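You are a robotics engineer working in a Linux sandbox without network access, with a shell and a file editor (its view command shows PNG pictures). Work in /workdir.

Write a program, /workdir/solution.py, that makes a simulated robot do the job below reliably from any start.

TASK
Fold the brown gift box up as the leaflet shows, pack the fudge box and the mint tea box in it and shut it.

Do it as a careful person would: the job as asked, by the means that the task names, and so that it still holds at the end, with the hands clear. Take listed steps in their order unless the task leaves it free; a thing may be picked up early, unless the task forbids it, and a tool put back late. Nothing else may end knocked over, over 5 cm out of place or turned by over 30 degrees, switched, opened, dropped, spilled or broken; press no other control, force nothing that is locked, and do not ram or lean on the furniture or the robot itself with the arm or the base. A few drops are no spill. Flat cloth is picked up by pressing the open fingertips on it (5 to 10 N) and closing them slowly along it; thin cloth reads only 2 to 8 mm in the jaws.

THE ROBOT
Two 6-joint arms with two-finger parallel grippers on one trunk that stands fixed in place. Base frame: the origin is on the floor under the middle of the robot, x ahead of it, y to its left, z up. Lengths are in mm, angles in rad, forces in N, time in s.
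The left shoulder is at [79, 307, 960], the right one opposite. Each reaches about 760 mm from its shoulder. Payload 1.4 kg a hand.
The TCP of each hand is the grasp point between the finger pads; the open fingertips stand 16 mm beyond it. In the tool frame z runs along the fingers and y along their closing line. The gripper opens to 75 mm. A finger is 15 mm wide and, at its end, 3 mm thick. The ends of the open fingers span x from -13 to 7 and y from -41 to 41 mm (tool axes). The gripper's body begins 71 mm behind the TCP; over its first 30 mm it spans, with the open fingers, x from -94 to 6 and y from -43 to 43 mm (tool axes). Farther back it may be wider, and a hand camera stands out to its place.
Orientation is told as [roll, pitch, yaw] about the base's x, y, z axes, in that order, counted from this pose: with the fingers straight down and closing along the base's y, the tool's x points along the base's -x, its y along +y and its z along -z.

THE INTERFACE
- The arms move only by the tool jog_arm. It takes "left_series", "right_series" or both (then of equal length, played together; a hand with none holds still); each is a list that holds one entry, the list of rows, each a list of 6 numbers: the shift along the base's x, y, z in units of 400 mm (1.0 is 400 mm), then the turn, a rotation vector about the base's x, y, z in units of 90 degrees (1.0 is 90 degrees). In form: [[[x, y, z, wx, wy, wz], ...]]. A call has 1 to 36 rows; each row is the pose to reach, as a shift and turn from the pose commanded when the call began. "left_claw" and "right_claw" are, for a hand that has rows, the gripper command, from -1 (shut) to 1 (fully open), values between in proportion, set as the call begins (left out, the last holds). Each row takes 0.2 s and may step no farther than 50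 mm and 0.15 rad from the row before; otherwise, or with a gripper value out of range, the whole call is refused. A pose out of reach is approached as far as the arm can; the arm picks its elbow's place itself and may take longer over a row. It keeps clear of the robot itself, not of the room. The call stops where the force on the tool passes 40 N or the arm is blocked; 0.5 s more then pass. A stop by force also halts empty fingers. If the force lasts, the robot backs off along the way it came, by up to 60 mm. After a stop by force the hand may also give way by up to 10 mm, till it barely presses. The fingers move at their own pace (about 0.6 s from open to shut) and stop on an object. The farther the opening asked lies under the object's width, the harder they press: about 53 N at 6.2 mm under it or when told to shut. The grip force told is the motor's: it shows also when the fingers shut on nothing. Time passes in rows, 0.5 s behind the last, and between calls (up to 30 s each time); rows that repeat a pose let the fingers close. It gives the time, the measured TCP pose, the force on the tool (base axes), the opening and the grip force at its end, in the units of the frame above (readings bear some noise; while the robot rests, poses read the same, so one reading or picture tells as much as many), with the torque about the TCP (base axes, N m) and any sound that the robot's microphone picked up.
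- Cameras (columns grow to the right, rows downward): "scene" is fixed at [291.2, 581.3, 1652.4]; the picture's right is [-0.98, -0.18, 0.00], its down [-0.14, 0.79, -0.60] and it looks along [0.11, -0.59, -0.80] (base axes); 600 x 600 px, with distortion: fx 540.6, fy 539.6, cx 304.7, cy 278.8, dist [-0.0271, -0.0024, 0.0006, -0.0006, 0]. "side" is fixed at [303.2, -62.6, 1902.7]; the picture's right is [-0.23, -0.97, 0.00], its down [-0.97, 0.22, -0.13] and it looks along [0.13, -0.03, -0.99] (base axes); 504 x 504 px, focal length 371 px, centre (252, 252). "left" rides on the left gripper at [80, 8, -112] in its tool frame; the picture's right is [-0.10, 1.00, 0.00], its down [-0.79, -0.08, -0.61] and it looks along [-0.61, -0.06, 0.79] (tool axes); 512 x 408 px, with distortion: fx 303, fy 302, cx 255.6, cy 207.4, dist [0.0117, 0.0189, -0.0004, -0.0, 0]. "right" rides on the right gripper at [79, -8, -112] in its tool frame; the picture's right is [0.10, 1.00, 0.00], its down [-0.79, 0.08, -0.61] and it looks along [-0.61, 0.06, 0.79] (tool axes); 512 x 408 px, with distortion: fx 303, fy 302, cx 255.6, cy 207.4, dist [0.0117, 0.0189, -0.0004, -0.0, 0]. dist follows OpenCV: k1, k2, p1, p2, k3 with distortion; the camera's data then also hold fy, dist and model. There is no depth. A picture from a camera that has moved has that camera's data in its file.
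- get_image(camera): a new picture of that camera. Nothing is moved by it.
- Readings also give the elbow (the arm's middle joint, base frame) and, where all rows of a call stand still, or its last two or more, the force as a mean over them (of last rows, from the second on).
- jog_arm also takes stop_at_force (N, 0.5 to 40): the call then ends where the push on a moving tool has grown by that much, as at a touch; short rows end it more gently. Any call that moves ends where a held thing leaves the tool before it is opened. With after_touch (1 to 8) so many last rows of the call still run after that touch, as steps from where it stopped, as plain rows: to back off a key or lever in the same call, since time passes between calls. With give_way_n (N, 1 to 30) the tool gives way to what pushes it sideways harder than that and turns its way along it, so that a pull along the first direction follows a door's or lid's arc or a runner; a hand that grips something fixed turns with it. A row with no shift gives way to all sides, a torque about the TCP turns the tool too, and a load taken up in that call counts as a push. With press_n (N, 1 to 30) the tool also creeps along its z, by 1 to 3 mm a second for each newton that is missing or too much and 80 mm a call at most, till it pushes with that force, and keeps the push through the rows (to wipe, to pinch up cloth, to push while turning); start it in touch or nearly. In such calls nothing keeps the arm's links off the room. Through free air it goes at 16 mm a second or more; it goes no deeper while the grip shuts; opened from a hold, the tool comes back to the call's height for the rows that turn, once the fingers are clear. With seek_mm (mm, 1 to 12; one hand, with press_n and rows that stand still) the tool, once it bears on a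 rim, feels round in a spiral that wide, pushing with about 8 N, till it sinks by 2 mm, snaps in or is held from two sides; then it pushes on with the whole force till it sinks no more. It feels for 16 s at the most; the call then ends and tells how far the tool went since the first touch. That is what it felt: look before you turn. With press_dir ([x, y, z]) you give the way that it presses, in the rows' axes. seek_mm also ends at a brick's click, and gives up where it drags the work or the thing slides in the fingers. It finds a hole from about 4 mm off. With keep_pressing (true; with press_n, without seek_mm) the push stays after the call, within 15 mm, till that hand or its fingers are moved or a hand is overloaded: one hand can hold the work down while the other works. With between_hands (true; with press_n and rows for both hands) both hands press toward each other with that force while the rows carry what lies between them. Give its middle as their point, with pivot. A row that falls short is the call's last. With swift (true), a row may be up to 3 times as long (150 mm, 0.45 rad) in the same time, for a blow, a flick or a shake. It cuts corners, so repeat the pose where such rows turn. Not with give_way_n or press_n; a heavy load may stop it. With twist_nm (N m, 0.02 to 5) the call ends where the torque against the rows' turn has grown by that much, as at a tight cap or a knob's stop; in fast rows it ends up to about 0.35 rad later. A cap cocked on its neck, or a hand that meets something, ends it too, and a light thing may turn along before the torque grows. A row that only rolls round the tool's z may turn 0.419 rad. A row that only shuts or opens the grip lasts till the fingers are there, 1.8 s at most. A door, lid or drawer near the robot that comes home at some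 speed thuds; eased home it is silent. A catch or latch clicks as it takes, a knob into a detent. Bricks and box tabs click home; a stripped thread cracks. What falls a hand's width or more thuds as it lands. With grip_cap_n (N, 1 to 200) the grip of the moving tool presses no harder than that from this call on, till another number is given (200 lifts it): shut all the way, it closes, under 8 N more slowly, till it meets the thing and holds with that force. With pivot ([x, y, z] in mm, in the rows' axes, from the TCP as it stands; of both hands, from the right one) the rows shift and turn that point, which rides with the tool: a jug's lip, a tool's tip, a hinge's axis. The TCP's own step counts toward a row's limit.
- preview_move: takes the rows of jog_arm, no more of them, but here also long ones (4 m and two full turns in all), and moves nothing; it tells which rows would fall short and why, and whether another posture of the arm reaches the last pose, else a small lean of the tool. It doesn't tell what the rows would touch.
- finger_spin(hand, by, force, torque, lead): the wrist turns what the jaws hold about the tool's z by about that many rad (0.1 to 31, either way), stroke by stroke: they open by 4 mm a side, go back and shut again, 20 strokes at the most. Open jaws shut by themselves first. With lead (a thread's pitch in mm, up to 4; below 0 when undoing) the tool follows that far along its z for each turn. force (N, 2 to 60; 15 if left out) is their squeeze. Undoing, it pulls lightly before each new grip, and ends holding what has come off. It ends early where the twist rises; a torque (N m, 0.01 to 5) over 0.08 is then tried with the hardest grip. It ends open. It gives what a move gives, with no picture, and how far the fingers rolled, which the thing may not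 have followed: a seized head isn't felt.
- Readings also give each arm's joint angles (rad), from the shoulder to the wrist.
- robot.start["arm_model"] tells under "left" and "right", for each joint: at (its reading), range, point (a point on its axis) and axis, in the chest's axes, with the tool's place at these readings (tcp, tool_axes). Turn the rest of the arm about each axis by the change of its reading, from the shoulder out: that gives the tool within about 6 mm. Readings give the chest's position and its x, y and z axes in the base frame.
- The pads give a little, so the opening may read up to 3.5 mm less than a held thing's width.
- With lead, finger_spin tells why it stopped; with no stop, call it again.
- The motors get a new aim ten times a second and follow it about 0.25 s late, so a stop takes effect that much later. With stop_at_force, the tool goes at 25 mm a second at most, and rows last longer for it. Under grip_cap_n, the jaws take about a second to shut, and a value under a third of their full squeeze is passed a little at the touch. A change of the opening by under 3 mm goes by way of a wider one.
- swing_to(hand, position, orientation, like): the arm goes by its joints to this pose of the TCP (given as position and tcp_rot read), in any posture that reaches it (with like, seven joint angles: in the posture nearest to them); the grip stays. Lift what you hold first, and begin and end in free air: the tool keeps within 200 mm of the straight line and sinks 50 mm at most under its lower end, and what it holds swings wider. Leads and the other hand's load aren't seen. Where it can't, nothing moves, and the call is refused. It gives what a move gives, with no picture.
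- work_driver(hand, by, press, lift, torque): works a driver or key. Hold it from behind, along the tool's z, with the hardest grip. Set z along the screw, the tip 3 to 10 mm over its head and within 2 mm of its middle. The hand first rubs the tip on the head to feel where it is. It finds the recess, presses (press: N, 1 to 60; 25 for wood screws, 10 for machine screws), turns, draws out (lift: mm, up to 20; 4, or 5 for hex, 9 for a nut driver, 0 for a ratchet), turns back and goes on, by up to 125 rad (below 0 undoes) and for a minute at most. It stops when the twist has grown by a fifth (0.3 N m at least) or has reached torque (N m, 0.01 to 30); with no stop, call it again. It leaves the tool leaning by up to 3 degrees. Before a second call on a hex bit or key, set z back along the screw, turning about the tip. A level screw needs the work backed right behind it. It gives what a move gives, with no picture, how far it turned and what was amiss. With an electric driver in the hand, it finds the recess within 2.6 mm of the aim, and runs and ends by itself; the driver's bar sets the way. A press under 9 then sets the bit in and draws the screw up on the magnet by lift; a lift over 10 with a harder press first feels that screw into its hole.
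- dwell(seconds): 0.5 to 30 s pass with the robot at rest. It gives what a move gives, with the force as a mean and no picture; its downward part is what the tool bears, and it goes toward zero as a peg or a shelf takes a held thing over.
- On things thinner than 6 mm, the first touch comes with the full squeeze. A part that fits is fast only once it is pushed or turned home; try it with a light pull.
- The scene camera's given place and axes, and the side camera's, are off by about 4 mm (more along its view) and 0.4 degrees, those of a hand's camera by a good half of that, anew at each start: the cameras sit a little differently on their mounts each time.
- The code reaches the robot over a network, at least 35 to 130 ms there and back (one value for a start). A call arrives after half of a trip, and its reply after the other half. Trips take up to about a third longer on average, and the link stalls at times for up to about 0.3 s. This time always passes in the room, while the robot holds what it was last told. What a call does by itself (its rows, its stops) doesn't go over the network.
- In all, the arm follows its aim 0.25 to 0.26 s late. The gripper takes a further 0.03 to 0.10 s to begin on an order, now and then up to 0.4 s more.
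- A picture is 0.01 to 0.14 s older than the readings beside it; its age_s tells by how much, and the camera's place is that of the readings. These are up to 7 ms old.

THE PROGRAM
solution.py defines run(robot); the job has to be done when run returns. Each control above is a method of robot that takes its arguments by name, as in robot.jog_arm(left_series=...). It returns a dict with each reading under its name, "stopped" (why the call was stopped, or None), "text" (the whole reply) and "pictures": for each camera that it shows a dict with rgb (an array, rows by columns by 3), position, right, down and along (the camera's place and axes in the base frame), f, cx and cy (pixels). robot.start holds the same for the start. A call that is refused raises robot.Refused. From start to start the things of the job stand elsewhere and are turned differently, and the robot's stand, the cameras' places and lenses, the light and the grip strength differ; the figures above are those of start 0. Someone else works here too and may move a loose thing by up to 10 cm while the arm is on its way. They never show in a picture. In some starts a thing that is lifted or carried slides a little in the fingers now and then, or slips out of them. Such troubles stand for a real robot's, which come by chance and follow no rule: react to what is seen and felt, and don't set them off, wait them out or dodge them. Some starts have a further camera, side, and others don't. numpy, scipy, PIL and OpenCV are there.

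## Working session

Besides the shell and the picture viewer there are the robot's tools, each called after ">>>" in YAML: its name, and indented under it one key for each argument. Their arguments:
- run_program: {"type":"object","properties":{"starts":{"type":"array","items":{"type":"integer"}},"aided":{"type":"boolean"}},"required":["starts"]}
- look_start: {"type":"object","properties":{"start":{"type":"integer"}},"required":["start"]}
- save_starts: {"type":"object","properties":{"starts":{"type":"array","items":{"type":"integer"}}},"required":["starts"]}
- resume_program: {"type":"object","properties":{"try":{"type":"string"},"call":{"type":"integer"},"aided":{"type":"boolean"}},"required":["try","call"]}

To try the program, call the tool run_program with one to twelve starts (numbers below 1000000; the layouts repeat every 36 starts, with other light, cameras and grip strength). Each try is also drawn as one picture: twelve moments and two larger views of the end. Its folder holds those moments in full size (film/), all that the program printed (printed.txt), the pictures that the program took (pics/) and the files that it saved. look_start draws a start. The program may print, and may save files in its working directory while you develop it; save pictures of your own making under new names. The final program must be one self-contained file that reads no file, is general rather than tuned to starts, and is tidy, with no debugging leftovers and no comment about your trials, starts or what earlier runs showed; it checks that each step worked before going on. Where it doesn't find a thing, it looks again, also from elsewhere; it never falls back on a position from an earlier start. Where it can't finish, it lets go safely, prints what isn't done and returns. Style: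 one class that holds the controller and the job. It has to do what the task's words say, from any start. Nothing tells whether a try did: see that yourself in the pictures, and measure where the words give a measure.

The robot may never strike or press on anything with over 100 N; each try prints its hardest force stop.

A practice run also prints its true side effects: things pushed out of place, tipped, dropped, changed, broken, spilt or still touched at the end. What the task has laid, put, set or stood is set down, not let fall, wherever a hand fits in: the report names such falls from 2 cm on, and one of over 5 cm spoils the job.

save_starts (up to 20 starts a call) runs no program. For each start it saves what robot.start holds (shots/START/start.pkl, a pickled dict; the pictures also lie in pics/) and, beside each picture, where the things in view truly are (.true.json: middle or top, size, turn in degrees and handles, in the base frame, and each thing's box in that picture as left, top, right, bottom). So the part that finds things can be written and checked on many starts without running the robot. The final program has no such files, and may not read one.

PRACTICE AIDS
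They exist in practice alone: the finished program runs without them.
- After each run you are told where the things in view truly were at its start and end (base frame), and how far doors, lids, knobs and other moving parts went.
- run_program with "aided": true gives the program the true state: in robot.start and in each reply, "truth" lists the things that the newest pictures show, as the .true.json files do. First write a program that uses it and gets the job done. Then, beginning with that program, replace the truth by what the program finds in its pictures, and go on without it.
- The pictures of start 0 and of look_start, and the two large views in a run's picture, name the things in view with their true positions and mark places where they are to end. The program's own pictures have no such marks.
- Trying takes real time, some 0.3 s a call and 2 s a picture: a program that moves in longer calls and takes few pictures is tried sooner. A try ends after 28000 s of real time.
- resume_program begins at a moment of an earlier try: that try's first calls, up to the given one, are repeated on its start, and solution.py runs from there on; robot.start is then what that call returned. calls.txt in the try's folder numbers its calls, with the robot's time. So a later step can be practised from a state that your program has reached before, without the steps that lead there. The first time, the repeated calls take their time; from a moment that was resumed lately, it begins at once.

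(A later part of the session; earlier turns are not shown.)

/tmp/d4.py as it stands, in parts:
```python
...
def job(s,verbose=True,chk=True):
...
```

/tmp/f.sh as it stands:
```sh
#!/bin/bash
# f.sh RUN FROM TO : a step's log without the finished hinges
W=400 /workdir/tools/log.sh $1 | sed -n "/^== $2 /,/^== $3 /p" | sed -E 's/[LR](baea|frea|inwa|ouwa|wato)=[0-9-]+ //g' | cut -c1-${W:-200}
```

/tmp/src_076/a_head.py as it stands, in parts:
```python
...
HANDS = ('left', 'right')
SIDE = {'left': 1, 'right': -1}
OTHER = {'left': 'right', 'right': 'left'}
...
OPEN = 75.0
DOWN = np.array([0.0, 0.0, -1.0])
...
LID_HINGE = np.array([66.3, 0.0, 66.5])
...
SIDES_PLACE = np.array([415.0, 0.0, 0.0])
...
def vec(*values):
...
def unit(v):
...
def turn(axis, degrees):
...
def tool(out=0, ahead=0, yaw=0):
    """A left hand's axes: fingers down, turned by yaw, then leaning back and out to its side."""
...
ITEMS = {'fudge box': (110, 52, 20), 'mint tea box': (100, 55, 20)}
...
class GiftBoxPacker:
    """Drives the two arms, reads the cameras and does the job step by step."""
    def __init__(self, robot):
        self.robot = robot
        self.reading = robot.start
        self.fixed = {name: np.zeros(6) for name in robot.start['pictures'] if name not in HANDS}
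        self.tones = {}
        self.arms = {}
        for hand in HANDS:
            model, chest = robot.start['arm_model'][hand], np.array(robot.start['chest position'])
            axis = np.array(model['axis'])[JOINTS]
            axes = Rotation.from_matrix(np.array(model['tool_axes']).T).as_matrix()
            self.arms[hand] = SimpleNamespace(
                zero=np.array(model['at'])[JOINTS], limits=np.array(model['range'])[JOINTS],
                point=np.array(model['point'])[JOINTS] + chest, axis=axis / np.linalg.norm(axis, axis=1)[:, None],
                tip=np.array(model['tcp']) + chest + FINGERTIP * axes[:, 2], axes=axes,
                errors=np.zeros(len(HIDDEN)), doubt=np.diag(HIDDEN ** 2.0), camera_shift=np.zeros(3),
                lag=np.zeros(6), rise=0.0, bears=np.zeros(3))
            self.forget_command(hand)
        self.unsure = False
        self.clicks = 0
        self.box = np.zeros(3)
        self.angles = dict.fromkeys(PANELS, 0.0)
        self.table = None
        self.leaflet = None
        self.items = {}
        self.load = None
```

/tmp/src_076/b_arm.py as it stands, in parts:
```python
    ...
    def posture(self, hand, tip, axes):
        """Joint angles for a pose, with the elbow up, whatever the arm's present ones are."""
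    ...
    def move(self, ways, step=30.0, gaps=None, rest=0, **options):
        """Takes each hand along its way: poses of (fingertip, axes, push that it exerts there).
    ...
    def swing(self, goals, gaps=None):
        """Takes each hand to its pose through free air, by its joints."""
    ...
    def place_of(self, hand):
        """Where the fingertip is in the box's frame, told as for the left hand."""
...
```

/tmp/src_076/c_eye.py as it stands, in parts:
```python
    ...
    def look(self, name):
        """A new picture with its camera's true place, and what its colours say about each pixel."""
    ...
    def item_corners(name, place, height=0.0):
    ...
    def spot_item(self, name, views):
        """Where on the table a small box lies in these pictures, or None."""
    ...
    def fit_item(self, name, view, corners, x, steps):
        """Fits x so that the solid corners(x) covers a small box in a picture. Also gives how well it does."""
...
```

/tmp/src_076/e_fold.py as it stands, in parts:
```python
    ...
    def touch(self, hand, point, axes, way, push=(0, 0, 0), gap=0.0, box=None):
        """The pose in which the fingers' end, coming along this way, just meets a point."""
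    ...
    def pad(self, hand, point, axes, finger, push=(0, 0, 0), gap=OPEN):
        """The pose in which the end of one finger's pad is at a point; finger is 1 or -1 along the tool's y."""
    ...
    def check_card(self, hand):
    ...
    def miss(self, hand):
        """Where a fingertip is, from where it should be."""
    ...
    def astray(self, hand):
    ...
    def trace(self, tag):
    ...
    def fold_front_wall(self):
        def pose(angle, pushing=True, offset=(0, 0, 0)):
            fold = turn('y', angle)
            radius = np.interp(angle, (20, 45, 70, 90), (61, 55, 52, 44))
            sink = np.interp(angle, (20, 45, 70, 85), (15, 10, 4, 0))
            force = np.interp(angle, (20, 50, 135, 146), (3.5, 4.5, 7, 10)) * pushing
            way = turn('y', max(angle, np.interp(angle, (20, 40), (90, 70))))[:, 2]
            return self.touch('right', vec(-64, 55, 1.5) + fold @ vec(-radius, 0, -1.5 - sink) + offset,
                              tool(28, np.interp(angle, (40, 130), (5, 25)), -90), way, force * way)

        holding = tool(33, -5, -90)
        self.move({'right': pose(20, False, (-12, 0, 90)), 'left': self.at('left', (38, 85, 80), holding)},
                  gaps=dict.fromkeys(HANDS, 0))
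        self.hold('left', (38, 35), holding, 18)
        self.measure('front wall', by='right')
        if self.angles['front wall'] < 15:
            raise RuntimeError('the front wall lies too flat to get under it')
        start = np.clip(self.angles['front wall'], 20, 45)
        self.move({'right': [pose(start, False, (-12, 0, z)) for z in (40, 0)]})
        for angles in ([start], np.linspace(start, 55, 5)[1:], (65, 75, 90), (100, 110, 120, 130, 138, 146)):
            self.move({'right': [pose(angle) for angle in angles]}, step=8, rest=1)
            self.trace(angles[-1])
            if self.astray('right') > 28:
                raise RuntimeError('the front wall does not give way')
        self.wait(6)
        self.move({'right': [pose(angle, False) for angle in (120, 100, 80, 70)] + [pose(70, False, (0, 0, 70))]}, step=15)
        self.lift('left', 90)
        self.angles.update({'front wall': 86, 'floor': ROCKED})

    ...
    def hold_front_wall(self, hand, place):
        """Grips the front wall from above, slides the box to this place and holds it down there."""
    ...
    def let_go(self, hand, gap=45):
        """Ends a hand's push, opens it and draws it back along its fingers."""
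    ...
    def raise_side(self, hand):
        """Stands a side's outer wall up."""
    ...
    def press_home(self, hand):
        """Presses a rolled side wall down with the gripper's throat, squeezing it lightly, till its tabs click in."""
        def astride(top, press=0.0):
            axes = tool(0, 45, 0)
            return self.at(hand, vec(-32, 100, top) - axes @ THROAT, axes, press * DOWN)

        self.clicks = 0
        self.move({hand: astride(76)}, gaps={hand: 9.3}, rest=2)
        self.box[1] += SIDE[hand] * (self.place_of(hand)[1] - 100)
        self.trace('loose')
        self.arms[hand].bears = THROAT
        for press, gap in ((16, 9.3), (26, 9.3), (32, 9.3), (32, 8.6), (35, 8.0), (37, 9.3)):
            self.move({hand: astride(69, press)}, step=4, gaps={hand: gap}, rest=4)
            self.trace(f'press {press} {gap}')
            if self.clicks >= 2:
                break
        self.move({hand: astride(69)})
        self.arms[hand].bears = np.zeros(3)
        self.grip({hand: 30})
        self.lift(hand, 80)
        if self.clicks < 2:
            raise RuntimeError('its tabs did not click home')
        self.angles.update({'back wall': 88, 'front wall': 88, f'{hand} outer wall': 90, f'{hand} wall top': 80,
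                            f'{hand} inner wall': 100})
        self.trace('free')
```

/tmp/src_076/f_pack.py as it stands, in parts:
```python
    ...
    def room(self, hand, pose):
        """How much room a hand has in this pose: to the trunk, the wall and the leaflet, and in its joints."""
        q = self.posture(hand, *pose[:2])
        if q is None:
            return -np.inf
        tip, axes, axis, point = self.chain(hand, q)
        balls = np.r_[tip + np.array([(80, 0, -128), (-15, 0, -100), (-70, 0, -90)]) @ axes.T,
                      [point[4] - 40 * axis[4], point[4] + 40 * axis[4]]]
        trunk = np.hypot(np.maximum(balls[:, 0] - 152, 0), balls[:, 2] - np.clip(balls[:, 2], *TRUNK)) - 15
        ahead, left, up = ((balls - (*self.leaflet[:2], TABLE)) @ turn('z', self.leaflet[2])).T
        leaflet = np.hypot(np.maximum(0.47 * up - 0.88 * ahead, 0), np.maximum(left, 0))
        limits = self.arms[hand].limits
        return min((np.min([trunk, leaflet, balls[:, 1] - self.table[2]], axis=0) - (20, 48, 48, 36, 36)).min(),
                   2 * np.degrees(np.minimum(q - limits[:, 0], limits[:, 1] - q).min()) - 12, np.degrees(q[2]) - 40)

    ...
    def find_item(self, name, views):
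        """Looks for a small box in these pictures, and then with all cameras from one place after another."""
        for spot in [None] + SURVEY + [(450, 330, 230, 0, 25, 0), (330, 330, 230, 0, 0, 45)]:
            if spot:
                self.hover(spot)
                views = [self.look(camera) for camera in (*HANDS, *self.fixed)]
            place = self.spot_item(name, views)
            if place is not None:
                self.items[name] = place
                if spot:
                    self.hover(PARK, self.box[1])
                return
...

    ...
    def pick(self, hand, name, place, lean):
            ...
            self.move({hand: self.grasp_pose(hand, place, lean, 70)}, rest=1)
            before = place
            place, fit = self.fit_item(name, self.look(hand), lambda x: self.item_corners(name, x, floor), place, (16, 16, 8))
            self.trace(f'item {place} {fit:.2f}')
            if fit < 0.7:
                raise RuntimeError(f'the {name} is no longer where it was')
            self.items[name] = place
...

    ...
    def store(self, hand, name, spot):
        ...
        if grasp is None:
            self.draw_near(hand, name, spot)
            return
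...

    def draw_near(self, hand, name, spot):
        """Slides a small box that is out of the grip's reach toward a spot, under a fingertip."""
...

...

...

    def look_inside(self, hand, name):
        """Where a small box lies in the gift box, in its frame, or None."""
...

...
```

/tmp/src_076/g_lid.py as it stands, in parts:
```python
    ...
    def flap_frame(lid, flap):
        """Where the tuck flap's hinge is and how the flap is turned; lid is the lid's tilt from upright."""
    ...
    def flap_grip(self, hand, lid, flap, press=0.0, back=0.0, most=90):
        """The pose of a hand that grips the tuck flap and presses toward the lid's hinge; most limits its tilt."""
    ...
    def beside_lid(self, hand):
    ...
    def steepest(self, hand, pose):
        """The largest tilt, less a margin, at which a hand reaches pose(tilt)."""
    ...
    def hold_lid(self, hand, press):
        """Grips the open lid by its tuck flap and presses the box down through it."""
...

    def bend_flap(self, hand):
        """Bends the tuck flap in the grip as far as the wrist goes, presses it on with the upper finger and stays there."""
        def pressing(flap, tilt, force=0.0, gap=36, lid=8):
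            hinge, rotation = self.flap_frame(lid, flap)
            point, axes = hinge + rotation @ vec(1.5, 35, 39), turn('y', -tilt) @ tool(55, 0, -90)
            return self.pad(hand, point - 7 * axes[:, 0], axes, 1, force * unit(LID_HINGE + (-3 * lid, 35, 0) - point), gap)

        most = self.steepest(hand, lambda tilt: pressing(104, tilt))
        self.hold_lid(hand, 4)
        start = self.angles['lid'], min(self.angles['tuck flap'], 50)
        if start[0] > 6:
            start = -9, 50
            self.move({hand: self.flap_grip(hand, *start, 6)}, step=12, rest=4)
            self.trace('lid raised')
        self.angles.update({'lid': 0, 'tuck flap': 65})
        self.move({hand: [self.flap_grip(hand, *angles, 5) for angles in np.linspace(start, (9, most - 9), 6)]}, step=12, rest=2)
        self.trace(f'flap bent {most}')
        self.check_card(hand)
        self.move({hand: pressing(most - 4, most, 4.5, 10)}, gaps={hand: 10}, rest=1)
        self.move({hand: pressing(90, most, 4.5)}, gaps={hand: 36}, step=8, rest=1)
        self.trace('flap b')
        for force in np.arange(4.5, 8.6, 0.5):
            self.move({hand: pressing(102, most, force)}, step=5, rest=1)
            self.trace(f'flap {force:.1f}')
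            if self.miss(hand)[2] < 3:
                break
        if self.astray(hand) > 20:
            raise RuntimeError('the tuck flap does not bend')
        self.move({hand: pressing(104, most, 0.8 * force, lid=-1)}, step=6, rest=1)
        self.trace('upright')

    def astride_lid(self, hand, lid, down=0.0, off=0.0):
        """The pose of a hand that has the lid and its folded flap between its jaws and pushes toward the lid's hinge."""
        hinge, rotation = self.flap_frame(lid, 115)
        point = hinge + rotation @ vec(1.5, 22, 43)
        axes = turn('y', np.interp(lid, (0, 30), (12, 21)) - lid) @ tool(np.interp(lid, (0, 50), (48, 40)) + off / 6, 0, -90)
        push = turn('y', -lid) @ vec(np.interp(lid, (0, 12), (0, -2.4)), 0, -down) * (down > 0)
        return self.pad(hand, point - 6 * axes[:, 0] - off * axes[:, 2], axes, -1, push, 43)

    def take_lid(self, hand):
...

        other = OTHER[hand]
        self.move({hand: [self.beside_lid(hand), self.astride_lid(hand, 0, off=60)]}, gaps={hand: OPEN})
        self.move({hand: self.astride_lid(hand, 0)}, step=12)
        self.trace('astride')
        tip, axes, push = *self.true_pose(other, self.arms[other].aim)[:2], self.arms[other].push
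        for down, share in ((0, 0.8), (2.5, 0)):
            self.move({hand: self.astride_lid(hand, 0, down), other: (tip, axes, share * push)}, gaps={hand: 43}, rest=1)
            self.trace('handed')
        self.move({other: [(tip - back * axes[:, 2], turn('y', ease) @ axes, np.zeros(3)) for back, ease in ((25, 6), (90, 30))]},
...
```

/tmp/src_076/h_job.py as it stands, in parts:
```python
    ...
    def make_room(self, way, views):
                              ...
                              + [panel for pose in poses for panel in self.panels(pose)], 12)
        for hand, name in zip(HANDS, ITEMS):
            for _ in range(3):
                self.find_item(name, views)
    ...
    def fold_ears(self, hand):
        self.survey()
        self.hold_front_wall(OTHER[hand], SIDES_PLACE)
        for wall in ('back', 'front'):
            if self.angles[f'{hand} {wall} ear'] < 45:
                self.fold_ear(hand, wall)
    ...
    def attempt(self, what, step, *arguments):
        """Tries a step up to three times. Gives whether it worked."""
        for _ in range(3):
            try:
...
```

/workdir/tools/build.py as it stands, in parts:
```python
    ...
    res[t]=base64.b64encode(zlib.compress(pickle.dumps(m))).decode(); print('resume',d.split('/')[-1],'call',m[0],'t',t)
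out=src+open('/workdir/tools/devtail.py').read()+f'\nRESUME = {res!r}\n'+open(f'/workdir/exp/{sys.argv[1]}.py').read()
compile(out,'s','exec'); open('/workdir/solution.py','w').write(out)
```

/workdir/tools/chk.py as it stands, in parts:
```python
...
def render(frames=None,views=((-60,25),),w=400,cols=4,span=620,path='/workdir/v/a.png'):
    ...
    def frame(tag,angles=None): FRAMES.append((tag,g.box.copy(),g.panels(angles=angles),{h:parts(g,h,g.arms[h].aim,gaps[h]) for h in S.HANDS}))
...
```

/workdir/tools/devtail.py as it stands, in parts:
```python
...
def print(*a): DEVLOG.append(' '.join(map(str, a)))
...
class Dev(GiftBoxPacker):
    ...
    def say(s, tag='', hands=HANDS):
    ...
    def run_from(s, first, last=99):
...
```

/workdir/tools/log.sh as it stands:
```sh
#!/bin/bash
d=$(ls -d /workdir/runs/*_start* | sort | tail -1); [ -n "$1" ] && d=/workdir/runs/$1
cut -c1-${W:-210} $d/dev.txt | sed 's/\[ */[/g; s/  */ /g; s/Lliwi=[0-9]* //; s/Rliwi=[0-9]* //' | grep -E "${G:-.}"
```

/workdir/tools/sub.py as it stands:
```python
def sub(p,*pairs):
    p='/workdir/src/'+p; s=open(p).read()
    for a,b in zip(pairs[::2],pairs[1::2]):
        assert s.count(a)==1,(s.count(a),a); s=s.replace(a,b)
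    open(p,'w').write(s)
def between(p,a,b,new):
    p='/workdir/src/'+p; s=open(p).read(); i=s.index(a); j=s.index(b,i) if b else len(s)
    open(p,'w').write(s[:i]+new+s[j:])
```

```bash
cd /workdir && cat > /tmp/e1.py <<'E'
import sys; sys.path.insert(0,'/workdir/tools')
from sub import *
between('f_pack.py','    def draw_near(','    def look_inside(','''    def turn_near(self, hand, name):
        """Hooks a fingertip behind the near end of a small box that lies too far off, and swings that end closer."""
        x, y, yaw = self.items[name]
        bearing = np.degrees(np.arctan2(*(vec(x, y) - self.arms[hand].point[1, :2])[::-1]))
        slant = (yaw - bearing + 90) % 180 - 90
        pivot = vec(x, y, 0) + turn('z', bearing + slant) @ vec(27, 0, 0)

        def pose(angle, off=0.0, height=4.0):
            point = turn('z', angle) @ vec(-65, -np.sign(slant) * (ITEMS[name][1] / 2 + 3 + off), height) + (24, 0, 0)
            return self.touch(hand, point * (1, SIDE[hand], 1), tool(0, 50, 0), DOWN, box=(*pivot[:2], bearing))

        off = next((off for off in range(14, -15, -4) if self.posture(hand, *pose(slant, off + 4, 45)[:2]) is not None), 0)
        self.swing({hand: pose(slant, off - 40, 90)}, {hand: 0})
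        self.move({hand: [pose(slant, off, 45), pose(slant, off)]}, step=10, rest=1)
        self.trace('hooked')
        self.move({hand: [pose(angle) for angle in np.linspace(slant, 0, 7)] + [pose(0, 15), pose(0, 15, 70)]}, step=10)
        del self.items[name]

''')
sub('f_pack.py','self.draw_near(hand, name, spot)','self.turn_near(hand, name)',
'np.degrees(q[2]) - 40)','np.degrees(q[2]) - 48)',
'''        """Looks for a small box in these pictures, and then with all cameras from one place after another."""''',
'''        """Looks for a small box in these pictures, and then with all cameras from one place after another.

        Pictures from afar are coarse: while they agree with the place that is known, that place is kept.
        """''',
'''                self.items[name] = place
                if spot:''','''                if name not in self.items or np.linalg.norm((place - self.items[name])[:2]) > 40:
                    self.items[name] = place
                if spot:''',
'''            before = place
            place, fit = self.fit_item(name, self.look(hand), lambda x: self.item_corners(name, x, floor), place, (16, 16, 8))
            self.trace(f'item {place} {fit:.2f}')
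            if fit < 0.7:
''','''            before, view = place, self.look(hand)
            place, fit = self.fit_item(name, view, lambda x: self.item_corners(name, x, floor), place, (16, 16, 8))
            self.trace(f'item {place} {fit:.2f}')
            if fit < 0.7:
                del self.items[name]
                with suppress(RuntimeError):
                    self.find_item(name, [view])
''')
sub('h_job.py','''        for hand, name in zip(HANDS, ITEMS):
            for _ in range(3):''','''        for hand, name in zip(HANDS, ITEMS):
            for _ in range(4):''',
'''        """Tries a step up to three times. Gives whether it worked."""
        for _ in range(3):''','''        """Tries a step up to five times. Gives whether it worked."""
        for _ in range(5):''',
'''        self.hold_front_wall(OTHER[hand], SIDES_PLACE)
        self.raise_side(hand)''','''        self.hold_front_wall(OTHER[hand], SIDES_PLACE)
        self.clicks = 0
        self.raise_side(hand)''')
sub('e_fold.py',"        self.clicks = 0\n        self.move({hand: astride(76)}","        self.move({hand: astride(76)}",
'''        for press, gap in ((16, 9.3), (26, 9.3), (32, 9.3), (32, 8.6), (35, 8.0), (37, 9.3)):
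            self.move({hand: astride(69, press)}, step=4, gaps={hand: gap}, rest=4)
''','''        for press, gap in ((16, 9.3), (26, 9.3), (32, 9.3), (32, 8.6), (32, 10.5), (35, 8.0), (37, 9.3), (37, 10.5)):
            with suppress(RuntimeError):
                self.move({hand: astride(69, press)}, step=4, gaps={hand: gap}, rest=4, tries=1)
''',
"tool(28, np.interp(angle, (40, 130), (5, 25)), -90), way, force * way)","tool(28, np.interp(angle, (20, 50, 130), (5, 15, 25)), -90), way, force * way)",
"way = turn('y', max(angle, np.interp(angle, (20, 40), (90, 70))))[:, 2]","way = turn('y', np.interp(angle, (20, 40, 70, 146), (90, 70, 70, 140)))[:, 2]",
"(65, 75, 90), (100, 110, 120, 130, 138, 146)):","(65, 75, 90), (100, 110, 120), (130, 138, 146)):")
between('g_lid.py','    def bend_flap(','    def astride_lid(','''    def bend_flap(self, hand):
        """Bends the tuck flap in the grip as far as the wrist goes, presses it on with the upper finger and stays there."""
        def pressing(flap, tilt, force, gap=36, lid=8):
            firm = np.clip((flap - rest) / (0.67 * rest + 13), 0.2, 1)  # a crease that was bent before is softer
            hinge, rotation = self.flap_frame(firm * lid, flap)
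            point, axes = hinge + rotation @ vec(1.5, 35, 39), turn('y', -tilt) @ tool(55, 0, -90)
            push = firm * force * unit(LID_HINGE + (-3 * firm * lid, 35, 0) - point)
            return self.pad(hand, point - 7 * axes[:, 0], axes, 1, push, gap)

        rest = self.angles['tuck flap']
        most = self.steepest(hand, lambda tilt: pressing(104, tilt, 0))
        self.hold_lid(hand, 4)
        start = self.angles['lid'], min(rest, 50)
        if start[0] > 6:
            start = -9, 50
            self.move({hand: self.flap_grip(hand, *start, 6)}, step=12, rest=4)
            self.trace('lid raised')
        self.angles.update({'lid': 0, 'tuck flap': 60})
        self.move({hand: [self.flap_grip(hand, *angles, 5) for angles in np.linspace(start, (9, most - 9), 6)]}, step=12, rest=2)
        self.trace(f'flap bent {most}')
        self.check_card(hand)
        self.move({hand: pressing(most - 4, most, 4.5, 10)}, gaps={hand: 10}, rest=1)
        self.trace('flap a')
        self.move({hand: pressing(90, most, 4.5)}, gaps={hand: 36}, step=8, rest=1)
        self.trace('flap b')
        for force in np.arange(4.5, 8.6, 0.5):
            self.move({hand: pressing(102, most, force)}, step=5, rest=1)
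            self.trace(f'flap {force:.1f}')
            if self.miss(hand)[2] < 3:
                break
        if self.astray(hand) > 20:
            raise RuntimeError('the tuck flap does not bend')
        self.move({hand: pressing(104, most, 0.8 * force, lid=-1)}, step=6, rest=1)
        self.trace('upright')

''')
sub('g_lid.py','def astride_lid(self, hand, lid, down=0.0, off=0.0):','def astride_lid(self, hand, lid, down=0.0, off=0.0, gap=43):',
'axes, -1, push, 43)','axes, -1, push, gap)',
'''        self.move({hand: [self.beside_lid(hand), self.astride_lid(hand, 0, off=60)]}, gaps={hand: OPEN})
        self.move({hand: self.astride_lid(hand, 0)}, step=12)
''','''        self.move({hand: [self.beside_lid(hand), self.astride_lid(hand, 0, off=60, gap=58)]}, gaps={hand: 64})
        self.move({hand: self.astride_lid(hand, 0, off=6, gap=58)}, step=12)
''',
'''        for down, share in ((0, 0.8), (2.5, 0)):
            self.move({hand: self.astride_lid(hand, 0, down), other: (tip, axes, share * push)}, gaps={hand: 43}, rest=1)
''','''        for down, share, gap in ((0, 0.9, 52), (0, 0.8, 43), (2.5, 0, 43)):
            self.move({hand: self.astride_lid(hand, 0, down, gap=gap), other: (tip, axes, share * push)}, gaps={hand: gap}, rest=1)
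''')
E
python3 /tmp/e1.py; sed -i 's/g.draw_near/g.turn_near/g; s/def near(\*a): log.append(.near.); dn(\*a)/def near(h,n):\n        p=g.items[n].copy(); log.append("near"); dn(h,n); b=np.degrees(np.arctan2(abs(p[1])-289,p[0]-76)); g.items[n]=vec(p[0]-18,p[1],b+0.25*((p[2]-b+90)%180-90))/' /tmp/d5.py; cat /tmp/d5.py | sed -n 3,12p; (python3 /tmp/d5.py $(seq 0 17) > /tmp/o1.txt &  python3 /tmp/d5.py $(seq 18 35) > /tmp/o2.txt; wait); cat /tmp/o1.txt /tmp/o2.txt | sed 's/\[ */[/g; s/  */ /g' | cut -c1-230
```

```text
for s in map(int,sys.argv[1:]):
    g=job(s,chk=False); log=[]
    st,dr,dn=g.store,g.drag,g.turn_near
    def store(h,n,spot): log.append(f'{n[0]}{g.items[n].round().astype(int)}->{spot[:2].astype(int)}'); st(h,n,spot)
    def drag(p): log.append(f'D{p.round().astype(int)}'); dr(p)
    def near(h,n):
        p=g.items[n].copy(); log.append("near"); dn(h,n); b=np.degrees(np.arctan2(abs(p[1])-289,p[0]-76)); g.items[n]=vec(p[0]-18,p[1],b+0.25*((p[2]-b+90)%180-90))
    g.store,g.drag,g.turn_near=store,drag,near
    try:
        g.lay_blank(); log.append('|'); g.box=S.SIDES_PLACE.copy(); g.angles.update({k:90 for k in g.angles if 'lid' not in k and k not in('floor','tuck flap')})
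0 f[576 158 -78]->[500 425] D[358 35 25] |
1 f[536 290 -54]->[500 425] D[358 35 25] |
2 f[356 313 -23]->[380 425] m[397 -330 -53]->[380 -425] D[358 35 25] |
3 f[479 410 -79]->[460 425] m[450 -286 29]->[460 -425] D[327 103 7] D[355 60 30] |
4 m[538 -272 -41]->[500 -425] D[358 35 25] |
5 m[481 -359 46]->[500 -425] D[408 1 -1] D[358 35 25] | f[693 220 -70]->[500 325] near f[675 220 -22]->[500 325]
6 f[459 365 72]->[460 425] m[497 -298 76]->[500 -425] D[358 35 25] |
7 f[448 362 -26]->[460 425] m[463 -243 -78]->[460 -425] D[358 35 25] |
8 m[451 -321 7]->[460 -425] D[358 35 25] |
9 f[533 368 -9]->[500 425] m[417 -338 -21]->[420 -425] D[358 35 25] |
10 f[330 394 41]->[380 425] m[400 -264 -23]->[380 -425] D[358 35 25] |
11 f[417 340 -6]->[420 425] m[465 -266 -53]->[460 -425] D[358 35 25] |
12 f[377 242 -47]->[380 425] m[356 -399 58]->[380 -425] D[358 35 25] |
13 f[472 282 70]->[460 425] m[417 -381 -62]->[420 -425] D[358 35 25] |
14 D[358 35 25] | f[209 333 -4]->[380 325] m[247 -374 -35]->[380 -365]
15 m[452 -168 -66]->[500 -405] D[358 35 25] |
16 f[410 310 -37]->[420 425] D[358 35 25] |
17 f[323 254 -54]->[380 425] D[358 35 25] | m[261 -462 -34]->[380 -465]
18 f[584 173 -66]->[500 425] D[358 35 25] |
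19 f[620 135 -9]->[500 425] D[358 35 25] |
20 f[450 238 -35]->[460 425] D[358 35 25] |
21 f[410 326 -30]->[420 425] m[344 -316 88]->[380 -425] D[358 35 25] |
22 f[509 391 36]->[500 425] D[358 35 25] |
23 f[680 230 -62]->[500 425] near f[662 230 -20]->[500 425] D[358 35 25] |
24 f[515 403 -86]->[500 425] m[340 -227 -38]->[500 -405] D[358 35 25] |
25 f[382 287 -5]->[380 425] D[358 35 25] |
26 D[358 35 25] |
27 f[286 289 69]->[380 425] D[366 -7 1] D[358 35 25] |
28 D[290 110 -85] D[290 110 -46] D[290 110 -8] D[290 110 30] D[355 60 30] | m[250 -340 -45]->[380 -345]
29 f[542 251 32]->[500 425] D[358 35 25] |
30 f[542 283 -53]->[500 425] m[316 -291 -8]->[380 -425] D[358 35 25] |
31 f[362 352 20]->[380 425] m[338 -282 -31]->[380 -425] D[358 35 25] |
32 m[296 -254 6]->[380 -425] D[358 35 25] | f[636 338 76]->[500 345] near
33 m[454 -134 13]->[460 -425] D[358 35 25] |
34 f[284 217 22]->[380 425] D[358 35 25] |
35 f[534 337 31]->[500 425] D[358 35 25] |
```

```bash
cd /workdir && cat > /tmp/e2.py <<'E'
import sys; sys.path.insert(0,'/workdir/tools')
from sub import *
sub('f_pack.py','''                del self.items[name]
                with suppress(RuntimeError):
                    self.find_item(name, [view])
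''','''                self.items[name] = self.spot_item(name, [view])
''',"if name not in self.items or np","if self.items[name] is None or np","        del self.items[name]\n","        self.items[name] = None\n")
sub('a_head.py','self.items = {}','self.items = dict.fromkeys(ITEMS)')
E
python3 /tmp/e2.py; cat > /tmp/n2.py <<'E'
import sys; sys.path.insert(0,'/tmp')
from d4 import *
for s in (5,23,32):
    g=job(s); g.trace=lambda t:g.frame(f'{s} {t}'); print('==',s); g.turn_near('left','fudge box')
for box in ((358,35,25),(346,35,20),(346,55,30),(345,95,33),(368,20,30)):
    g=job(1); print('==',box); g.box=vec(*box); g.angles.update({'front wall':20,'back wall':14}); g.trace=lambda t:None
    def tr(t): g.angles['front wall']=float(t)
    g.trace=tr; g.fold_front_wall()
render(views=((-90,5),),cols=3,span=900)
E
python3 /tmp/n2.py | cut -c1-170; cat /tmp/l2.py; cat exp/lid.py
```

```text
call 1 hover<job : joint 7 r4
== 5
call 1 hover<job : joint 7 r4
== 23
call 1 hover<job : joint 7 r4
== 32
call 1 hover<job : joint 7 r4
== (358, 35, 25)
call 6 fold_front_wall : r.f-/frwa
call 7 fold_front_wall : r.f-/frwa
call 8 fold_front_wall : r.f+/frwa, r.f-/frwa
call 9 fold_front_wall : r.f+/frwa, r.f-/frwa
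call 10 fold_front_wall : r.f+/frwa, r.f-/frwa
call 1 hover<job : joint 7 r4
== (346, 35, 20)
call 5 fold_front_wall : trunk 30 r.body/aim
call 6 fold_front_wall : r.f-/frwa
call 7 fold_front_wall : r.f-/frwa
call 8 fold_front_wall : r.f+/frwa, r.f-/frwa
call 9 fold_front_wall : r.f+/frwa, r.f-/frwa
call 10 fold_front_wall : r.f+/frwa, r.f-/frwa
call 1 hover<job : joint 7 r4
== (346, 55, 30)
call 6 fold_front_wall : r.f-/frwa
call 7 fold_front_wall : r.f-/frwa
call 8 fold_front_wall : r.f+/frwa, r.f-/frwa
call 9 fold_front_wall : r.f+/frwa, r.f-/frwa
call 10 fold_front_wall : r.f+/frwa, r.f-/frwa
call 1 hover<job : joint 7 r4
== (345, 95, 33)
call 6 fold_front_wall : r.f-/frwa
call 7 fold_front_wall : r.f-/frwa
call 8 fold_front_wall : r.f+/frwa, r.f-/frwa
call 9 fold_front_wall : r.f+/frwa, r.f-/frwa
call 10 fold_front_wall : r.f+/frwa, r.f-/frwa
call 1 hover<job : joint 7 r4
== (368, 20, 30)
call 6 fold_front_wall : r.f-/frwa
call 7 fold_front_wall : r.f-/frwa
call 8 fold_front_wall : r.f+/frwa, r.f-/frwa
call 9 fold_front_wall : r.f+/frwa, r.f-/frwa
call 10 fold_front_wall : r.f+/frwa, r.f-/frwa
import sys; sys.path.insert(0,'/tmp')
from d import *
import chk
A={'front wall':88,'back wall':88}
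for h in S.HANDS: A.update({h+' outer wall':90,h+' wall top':80,h+' inner wall':100,h+' front ear':90,h+' back ear':90,h+' lid wing':87})
for box,lid,flap in (((400,0,0),0,0),((386,20,6),0,0),((414,-20,-6),0,0),((370,0,0),20,70),((400,0,0),40,80),((400,0,0),3,60)):
    print(box,lid,flap); g=setup(box,{**A,'lid':lid,'tuck flap':flap}); g.astray=lambda h:0; g.wait=lambda s:0; g.check_card=lambda h:0; g.miss=lambda h:np.zeros(3)
    g.trace=lambda t:print('   ',t) if 'bent' in t else 0
    class R(dict):
        def __getitem__(s,k): return 2. if 'gripper_force' in k else dict.__getitem__(s,k)
    p=g.play
    def play(*a,**k): p(*a,**k); g.reading=R(g.reading)
    g.play=play
    chk.panelpts=lambda g,a:{}
    try: g.bend_flap('right'); g.take_lid('left'); g.lower_lid('left'); g.press_shut('right'); g.park()
    except Exception as e: import traceback; print(traceback.format_exc()[-300:])
def experiment(g):
    global MAX_FAILS
    MAX_FAILS = 1
    Dev.only = 'lid|tuck|back wall'; Dev.fine = 0
    g.angles.update({'lid': 0, 'tuck flap': 0})
    g.let_go('left')
    g.run_from(16)
```

```bash
cd /workdir && cat > /tmp/e3.py <<'E'
import sys; sys.path.insert(0,'/workdir/tools')
from sub import *
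sub('e_fold.py',"""        self.move({'right': [pose(start, False, (-12, 0, z)) for z in (40, 0)]})
""","""        self.move({'right': [pose(start, False, (-12, 0, z)) for z in (40, 15, 7, 0)]}, step=20)
""")
E
python3 /tmp/e3.py; cat > exp/lidr.py <<'E'
def experiment(g):
    global MAX_FAILS
    MAX_FAILS = 4
    Dev.only = 'lid|tuck|back wall'; Dev.fine = 0
    g.angles.update({'lid': 0, 'tuck flap': 0}); g.items = dict.fromkeys(ITEMS)
    todo = ['12 (', '54 (']; flag = []
    def trace(s, tag):
        s.say(tag, [h for h in HANDS if s.place_of(h)[1] < 290] or HANDS)
        if todo and str(tag).startswith(todo[0]): todo.pop(0); flag.append(1)
    Dev.trace = trace
    Dev.astray = lambda s, h: 99 if flag and flag.pop() else GiftBoxPacker.astray(s, h)
    g.let_go('left')
    g.run_from(16)
E
python3 /tmp/l2.py | grep -v "^call 1 " | head -30; python3 tools/build.py lidr 047_start14 wings
```

```text
(400, 0, 0) 0 0
    flap bent 72
(386, 20, 6) 0 0
call 2 play<hold_lid : joint 7 r4
    flap bent 74
call 9 play<bend_flap : joint 7 r4
call 31 play<draw_back : joint 6 l3
call 34 play<park : joint 6 l3
(414, -20, -6) 0 0
    flap bent 72
(370, 0, 0) 20 70
    flap bent 72
call 10 play<bend_flap : joint 7 r4
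call 32 play<draw_back : joint 5 l3
call 35 play<park : joint 5 l3
(400, 0, 0) 40 80
call 2 play<hold_lid : joint 8 r3
    flap bent 74
(400, 0, 0) 3 60
    flap bent 74
call 9 play<bend_flap : joint 6 r4
call 10 play<bend_flap : joint 8 r4
resume 047_start14 call 421 t 707.9
```

>>> resume_program:
  try: "047_start14"
  call: 421
  aided: true

```text
start 14: the program ran to its end; ended at 885 s after 124 calls; force stops 0; side effects: none; picture: runs/077_start14/film.png
truly, at the start (base frame, mm): brown gift box middle [305.0, -44.0, 741.0], turned -75.0 degrees; fudge box middle [209.0, 333.0, 750.0], turned -4.0 degrees; brown gift box inside top [309.0, -43.0, 743.0], turned -75.0 degrees; mint tea box middle [247.0, -374.0, 750.0], turned 145.0 degrees; brown gift box left outer wall middle [268.0, 87.0, 741.0], turned to 0.0 degrees (shut 90.0, open 0.0); brown gift box left back ear middle [362.0, 105.0, 741.0], turned to 0.0 degrees (shut 90.0, open 0.0); brown gift box left wall top middle [259.0, 122.0, 741.0], turned to 0.0 degrees (shut 90.0, open 0.0); brown gift box left inner wall middle [249.0, 156.0, 741.0], turned to 0.0 degrees (shut 90.0, open 0.0); brown gift box back wall middle [398.0, -18.0, 741.0], turned to -0.0 degrees (shut 90.0, open 0.0); brown gift box left front ear middle [179.0, 55.0, 741.0], turned to -0.0 degrees (shut 90.0, open 0.0); brown gift box left lid wing middle [459.0, 119.0, 741.0], turned to 0.0 degrees (shut 90.0, open 0.0); brown gift box right front ear middle [247.0, -193.0, 741.0], turned to -0.0 degrees (shut 90.0, open 0.0); brown gift box right outer wall middle [341.0, -175.0, 741.0], turned to 0.0 degrees (shut 90.0, open 0.0); brown gift box right wall top middle [351.0, -210.0, 741.0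], turned to 0.0 degrees (shut 90.0, open 0.0); brown gift box front wall middle [212.0, -70.0, 741.0], turned to 0.0 degrees (shut 90.0, open 0.0); brown gift box lid middle [489.0, 7.0, 741.0], turned to -0.0 degrees (shut 90.0, open 0.0)
truly, at the end (base frame, mm): brown gift box middle [435.0, 16.0, 741.0], turned -97.0 degrees; fudge box middle [447.0, 60.0, 753.0], turned -7.0 degrees; brown gift box inside top [439.0, 16.0, 743.0], turned -97.0 degrees; mint tea box middle [441.0, -24.0, 753.0], turned 172.0 degrees; brown gift box left lid wing middle [458.0, 108.0, 850.0], turned to 86.8 degrees (shut 90.0, open 0.0); brown gift box right lid wing middle [435.0, -76.0, 850.0], turned to 89.9 degrees (shut 90.0, open 0.0); brown gift box left wall top middle [447.0, 116.0, 807.0], turned to 80.6 degrees (shut 90.0, open 0.0); brown gift box tuck flap middle [409.0, 20.0, 916.0], turned to 60.4 degrees (shut 90.0, open 0.0); brown gift box right wall top middle [423.0, -83.0, 807.0], turned to 78.0 degrees (shut 90.0, open 0.0); brown gift box left outer wall middle [448.0, 119.0, 774.0], turned to 89.6 degrees (shut 90.0, open 0.0); brown gift box left inner wall middle [447.0, 112.0, 776.0], turned to 98.7 degrees (shut 90.0, open 0.0); brown gift box right outer wall middle [422.0, -86.0, 774.0], turned to 89.7 degrees (shut 90.0, open 0.0); brown gift box right inner wall middle [423.0, -79.0, 776.0], turned to 101.2 degrees (shut 90.0, open 0.0); brown gift box lid middle [468.0, 12.0, 861.0], turned to 28.1 degrees (shut 90.0, open 0.0); brown gift box front wall middle [371.0, 24.0, 774.0], turned to 89.8 degrees (shut 90.0, open 0.0); box leaflet middle [629.0, -363.0, 873.0], turned -96.0 degrees
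truly, parts that move: brown gift box left outer wall turns from 90 (shut) to 0 (open) degrees: 0 at the start, 0 to 89.6 on the way, 89.6 at the end; brown gift box left back ear turns from 90 (shut) to 0 (open) degrees: 0 at the start, 0 to 89.6 on the way, 89.6 at the end; brown gift box left wall top turns from 90 (shut) to 0 (open) degrees: 0 at the start, 0 to 81.6 on the way, 80.6 at the end; brown gift box left inner wall turns from 90 (shut) to 0 (open) degrees: 0 at the start, 0 to 98.7 on the way, 98.7 at the end; brown gift box back wall turns from 90 (shut) to 0 (open) degrees: -0 at the start, -0 to 91.2 on the way, 90.7 at the end; brown gift box left front ear turns from 90 (shut) to 0 (open) degrees: -0 at the start, -0 to 89.6 on the way, 89.6 at the end; brown gift box left lid wing turns from 90 (shut) to 0 (open) degrees: 0 at the start, 0 to 88.3 on the way, 86.8 at the end; brown gift box right front ear turns from 90 (shut) to 0 (open) degrees: -0 at the start, -0 to 89.6 on the way, 89.6 at the end
[16 #448 lower_lid<shut_lid: the tuck flap slipped from the fingers] [16 #493 lower_lid<shut_lid: the tuck flap slipped from the fingers] [16 #522 bend_flap<shut_lid: the tuck flap does not bend] [16 #545 survey<place_box<shut_lid: the gift box is not to be seen] DIED SystemError('enough')
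```

```bash
cd /workdir && W=170 /tmp/f.sh 077_start14 16 end | sed 's/\(.*\)|/\1|/' | head -90
```

```text
== 16 call 424 t=711 bawa=88 box[396, -4, 741]-1/0
 tuck the flap in and shut the lid f[404, 40, 753]-1/0 m[407, -43, 753]178/0
#429 EST 0.54 [399.2 0.8 -1.6] d[1.2 -0.1 -0.3] | bawa=88 box[396, -4, 741]-1/0
#433 lid held R[70 33 234] e[-2 -2 0] a0 F[-3 -1 4] g2.1 | bawa=88 tufl=2 box[396, -3, 742]-1/0
#434 flap bent 74 R[4 34 204] e[0 -1 3] a1 F[-2 1 6] g1.9 | bawa=88 li=11 tufl=66 box[394, -4, 741]0/0
#435 flap a R[7 33 199] e[3 2 3] a1 F[-2 1 4] g10.4 | bawa=88 li=9 tufl=70 box[394, -4, 741]0/0
#436 flap b R[2 32 176] e[2 1 6] a2 F[-1 1 5] g36.8 | bawa=88 li=9 tufl=87 box[394, -4, 741]0/0
#437 flap 4.5 R[4 33 163] e[3 2 1] a1 F[-2 1 5] g36.8 | bawa=88 li=9 tufl=109 box[394, -4, 741]0/0
#438 upright R[23 34 172] e[4 2 4] a2 F[-1 1 2] g36.6 | bawa=88 tufl=105 box[394, -4, 741]0/0
#440 astride L[52 18 182] e[-5 -4 6] a2 F[-6 2 1] g64.3 R[23 33 170] e[3 2 2] a1 F[-1 0 2] g36.5 | bawa=88 tufl=108 box[394, -4, 741]0/0
#441 handed L[51 15 181] e[-2 -3 8] a1 F[-3 2 0] g52.4 R[22 33 167] e[2 2 -1] a1 F[-1 -1 2] g36.5 | bawa=88 tufl=113 box[394, -4, 741]0/0
#442 handed L[46 15 176] e[-3 -3 2] a2 F[2 0 2] g42.8 R[19 34 160] e[-1 3 -8] a2 F[-1 0 2] g36.4 | bawa=88 tufl=120 box[394, -4, 741]0/0
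#443 handed L[44 16 174] e[-4 -2 0] a2 F[2 -1 4] g42.8 R[19 33 163] e[-1 2 -5] a1 F[-1 1 -1] g36.5 | bawa=88 li=2 tufl=121 box[394, -4, 741]0/0
#446 box held L[44 16 174] e[-4 -2 0] a1 F[2 -1 3] g42.8 R[-43 76 62] e[0 0 1] a0 F[0 0 7] g0.2 | bawa=88 li=2 tufl=121 box[394, -4, 741]0/0
#447 12 (2.9) L[18 15 165] e[-9 -3 -2] a3 F[3 -1 3] g43.3 R[-43 76 62] e[0 0 1] a0 F[0 -1 7] g0.2 | bawa=91 li=11 tufl=122 box[394, -4, 741]0/0
#448 FAIL lower_lid<shut_lid L[17 189 241] e[-3 -1 1] a1 F[3 2 1] g74.7 R[-43 76 62] e[0 0 1] a0 F[0 0 7] g0.2 | bawa=88 tufl=60 box[394, -4, 741]0/0
Trouble in the step "tuck the flap in and shut the lid": the tuck flap slipped from the fingers.
#462 EST 0.52 [393.9 -2.6 -0.9] d[-5.2 -3.4 0.7] | bawa=88 tufl=60 box[392, -6, 741]-1/0
#467 EST 0.57 [393.7 -1.2 -0.7] d[-0.3 1.4 0.2] li=0 tufl=55 | bawa=88 tufl=60 box[392, -6, 741]-1/0
#472 lid held R[39 36 218] e[3 1 1] a1 F[-1 3 6] g2.3 | bawa=88 tufl=56 box[394, -6, 741]-1/0
#473 flap bent 74 R[8 36 204] e[3 1 2] a1 F[0 0 5] g2.3 | bawa=88 li=11 tufl=66 box[394, -6, 741]-1/0
#474 flap a R[19 35 192] e[1 4 -9] a2 F[-2 0 2] g10.4 | bawa=88 li=3 tufl=91 box[394, -6, 741]-1/0
#475 flap b R[4 35 163] e[-1 4 -10] a2 F[0 1 2] g36.3 | bawa=88 li=9 tufl=108 box[394, -6, 741]-1/0
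#476 flap 4.5 R[4 35 156] e[2 4 -6] a2 F[1 1 5] g36.3 | bawa=88 li=10 tufl=117 box[394, -6, 741]-1/0
#477 upright R[21 35 164] e[1 4 -4] a2 F[-1 0 2] g36.6 | bawa=88 tufl=116 box[394, -6, 741]-1/0
#479 astride L[53 22 177] e[-4 0 0] a1 F[-4 1 -1] g63.8 R[21 35 164] e[1 4 -4] a1 F[-1 1 1] g36.6 | bawa=88 tufl=116 box[394, -6, 741]-1/0
#480 handed L[53 18 176] e[0 0 3] a1 F[0 1 1] g52.1 R[21 36 161] e[1 5 -7] a2 F[-1 2 2] g36.6 | bawa=88 tufl=118 box[394, -6, 741]-1/0
#481 handed L[49 18 175] e[1 0 1] a1 F[3 0 1] g43.1 R[19 34 158] e[-1 3 -9] a2 F[0 0 1] g36.5 | bawa=88 tufl=120 box[394, -6, 741]-1/0
#482 handed L[46 17 172] e[-2 -1 -2] a1 F[2 0 3] g43.1 R[19 33 166] e[0 2 -2] a1 F[-1 2 1] g36.5 | bawa=88 li=2 tufl=122 box[394, -6, 741]-1/0
#485 box held L[46 17 173] e[-2 -1 -1] a1 F[2 -1 3] g43.1 R[-43 77 63] e[0 0 2] a0 F[0 1 8] g0.0 | bawa=88 li=2 tufl=122 box[394, -6, 741]-1/0
#486 12 (1.9) L[19 17 163] e[-7 -1 -4] a2 F[3 0 4] g42.8 R[-43 77 63] e[0 0 2] a0 F[0 1 7] g0.0 | bawa=91 li=13 tufl=121 box[394, -6, 741]-1/0
#487 22 (2.5) L[6 17 155] e[-4 0 -1] a1 F[4 0 5] g43.0 R[-43 77 63] e[0 0 2] a0 F[-1 1 8] g0.0 | bawa=91 li=22 tufl=121 box[394, -6, 741]-1/0
#488 32 (2.1) L[-5 18 146] e[-2 0 1] a1 F[3 0 5] g43.0 R[-42 77 63] e[1 0 2] a0 F[0 0 7] g0.0 | bawa=91 li=30 tufl=121 box[394, -6, 741]-1/0
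#491 44 (2.4) L[-23 18 125] e[-5 0 -3] a1 F[-1 0 4] g43.0 R[-56 134 116] e[2 1 3] a1 F[-1 -1 -2] g0.0 | bawa=91 li=47 tufl=119 box[394, -6, 741]-1/0
#492 54 (3.1) L[-33 18 108] e[-5 1 -4] a1 F[0 1 3] g43.1 R[-56 134 117] e[2 0 3] a0 F[-1 -1 -2] g0.0 | bawa=91 li=58 tufl=118 box[394, -6, 741]-1/0
#493 FAIL lower_lid<shut_lid L[17 190 240] e[-3 0 0] a0 F[2 0 2] g75.1 R[-55 134 117] e[2 0 3] a1 F[-2 -1 -1] g0.0 | bawa=91 li=22 tufl=58 box[418, 17, 741]-11/0
Trouble in the step "tuck the flap in and shut the lid": the tuck flap slipped from the fingers.
#507 EST 0.27 [417.5 20.5 -11.4] d[23.8 21.7 -10.6] | bawa=91 li=22 tufl=58 box[418, 17, 741]-11/0
#512 EST 0.40 [417.7 22.2 -9.4] d[0.2 1.7 2. ] li=27 tufl=50 | bawa=91 li=22 tufl=58 box[418, 17, 741]-11/0
#517 lid held R[-27 35 196] e[1 0 5] a1 F[-3 -1 6] g2.2 | bawa=91 li=21 tufl=54 box[414, 18, 742]-11/0
#518 lid raised R[59 36 222] e[2 1 0] a1 F[0 1 3] g2.4 | bawa=91 li=19 tufl=44 box[419, 19, 766]-13/23
#519 flap bent 76 R[4 36 197] e[-1 1 -2] a1 F[-1 1 5] g2.3 | bawa=91 li=33 tufl=59 box[419, 17, 760]-11/17
#520 flap a R[12 36 184] e[-2 5 -14] a3 F[-1 0 2] g10.0 | bawa=91 li=23 tufl=59 box[428, 17, 741]-8/0
#521 flap b R[0 36 164] e[-2 5 -7] a2 F[-2 2 5] g36.4 | bawa=91 li=29 tufl=60 box[428, 17, 741]-8/0
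#522 flap 4.5 R[-1 38 141] e[-3 7 -20] a4 F[-2 0 3] g36.3 | bawa=91 li=44 tufl=60 box[435, 16, 741]-7/0
#522 FAIL bend_flap<shut_lid L[-99 335 185] e[-5 1 -5] a1 F[-1 -1 1] g75.1 R[-1 38 141] e[-3 7 -20] a4 F[-2 0 3] g36.3 | bawa=91 li=44 tufl=60 box[435, 16, 741]-7/0
Trouble in the step "tuck the flap in and shut the lid": the tuck flap does not bend.
#531 EST 0.20 [445.4 21.3 -8.5] d[27.6 -0.9 0.8] | bawa=91 li=28 tufl=60 box[435, 16, 741]-7/0
#535 EST 0.22 [445.5 20.6 -8.2] d[27.7 -1.5 1.2] | bawa=91 li=28 tufl=60 box[435, 16, 741]-7/0
#540 EST 0.24 [446.9 21.8 -7.7] d[29.2 -0.4 1.7] | bawa=91 li=28 tufl=60 box[435, 16, 741]-7/0
#545 EST 0.22 [445.3 21. -8. ] d[27.6 -1.1 1.4] | bawa=91 li=28 tufl=60 box[435, 16, 741]-7/0
#545 FAIL survey<place_box<shut_lid L[-163 256 261] e[-1 1 1] a1 F[2 0 2] g75.1 R[-65 339 261] e[-1 2 1] a1 F[1 -1 1] g75.0 | bawa=91 li=28 tufl=60 box[435, 16, 741]-7/0
py", line 1767, in run
 try: experiment(g)
 ~~~~~~~~~~^^^
 File "solution.py", line 1786, in experiment
 g.run_from(16)
 ~~~~~~~~~~^^^^
 File "solution.py", line 1754, in run_from
 if not s.attempt(*st): return SUMMARY.append('GAVE UP')
 ~~~~~~~~~^^^^^
 File "solution.py", line 1750, in attempt
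 return GiftBoxPacker.attempt(s, what, logged, *a)
 ~~~~~~~~~~~~~~~~~~~~~^^^^^^^^^^^^^^^^^^^^^
 File "solution.py", line 1681, in attempt
 step(*arguments)
 ~~~~^^^^^^^^^^^^
 File "solution.py", line 1747, in logged
 if s.fails >= MAX_FAILS: raise SystemError('enough')
 ^^^^^^^^^^^^^^^^^^^^^^^^^^^
SystemError: enough
#545 died L[-163 256 261] e[-1 1 1] a1 F[2 0 2] g75.1 R[-65 339 261] e[-1 2 1] a1 F[1 -1 1] g75.0 | bawa=91 li=28 tufl=60 box[435, 16, 741]-7/0
```

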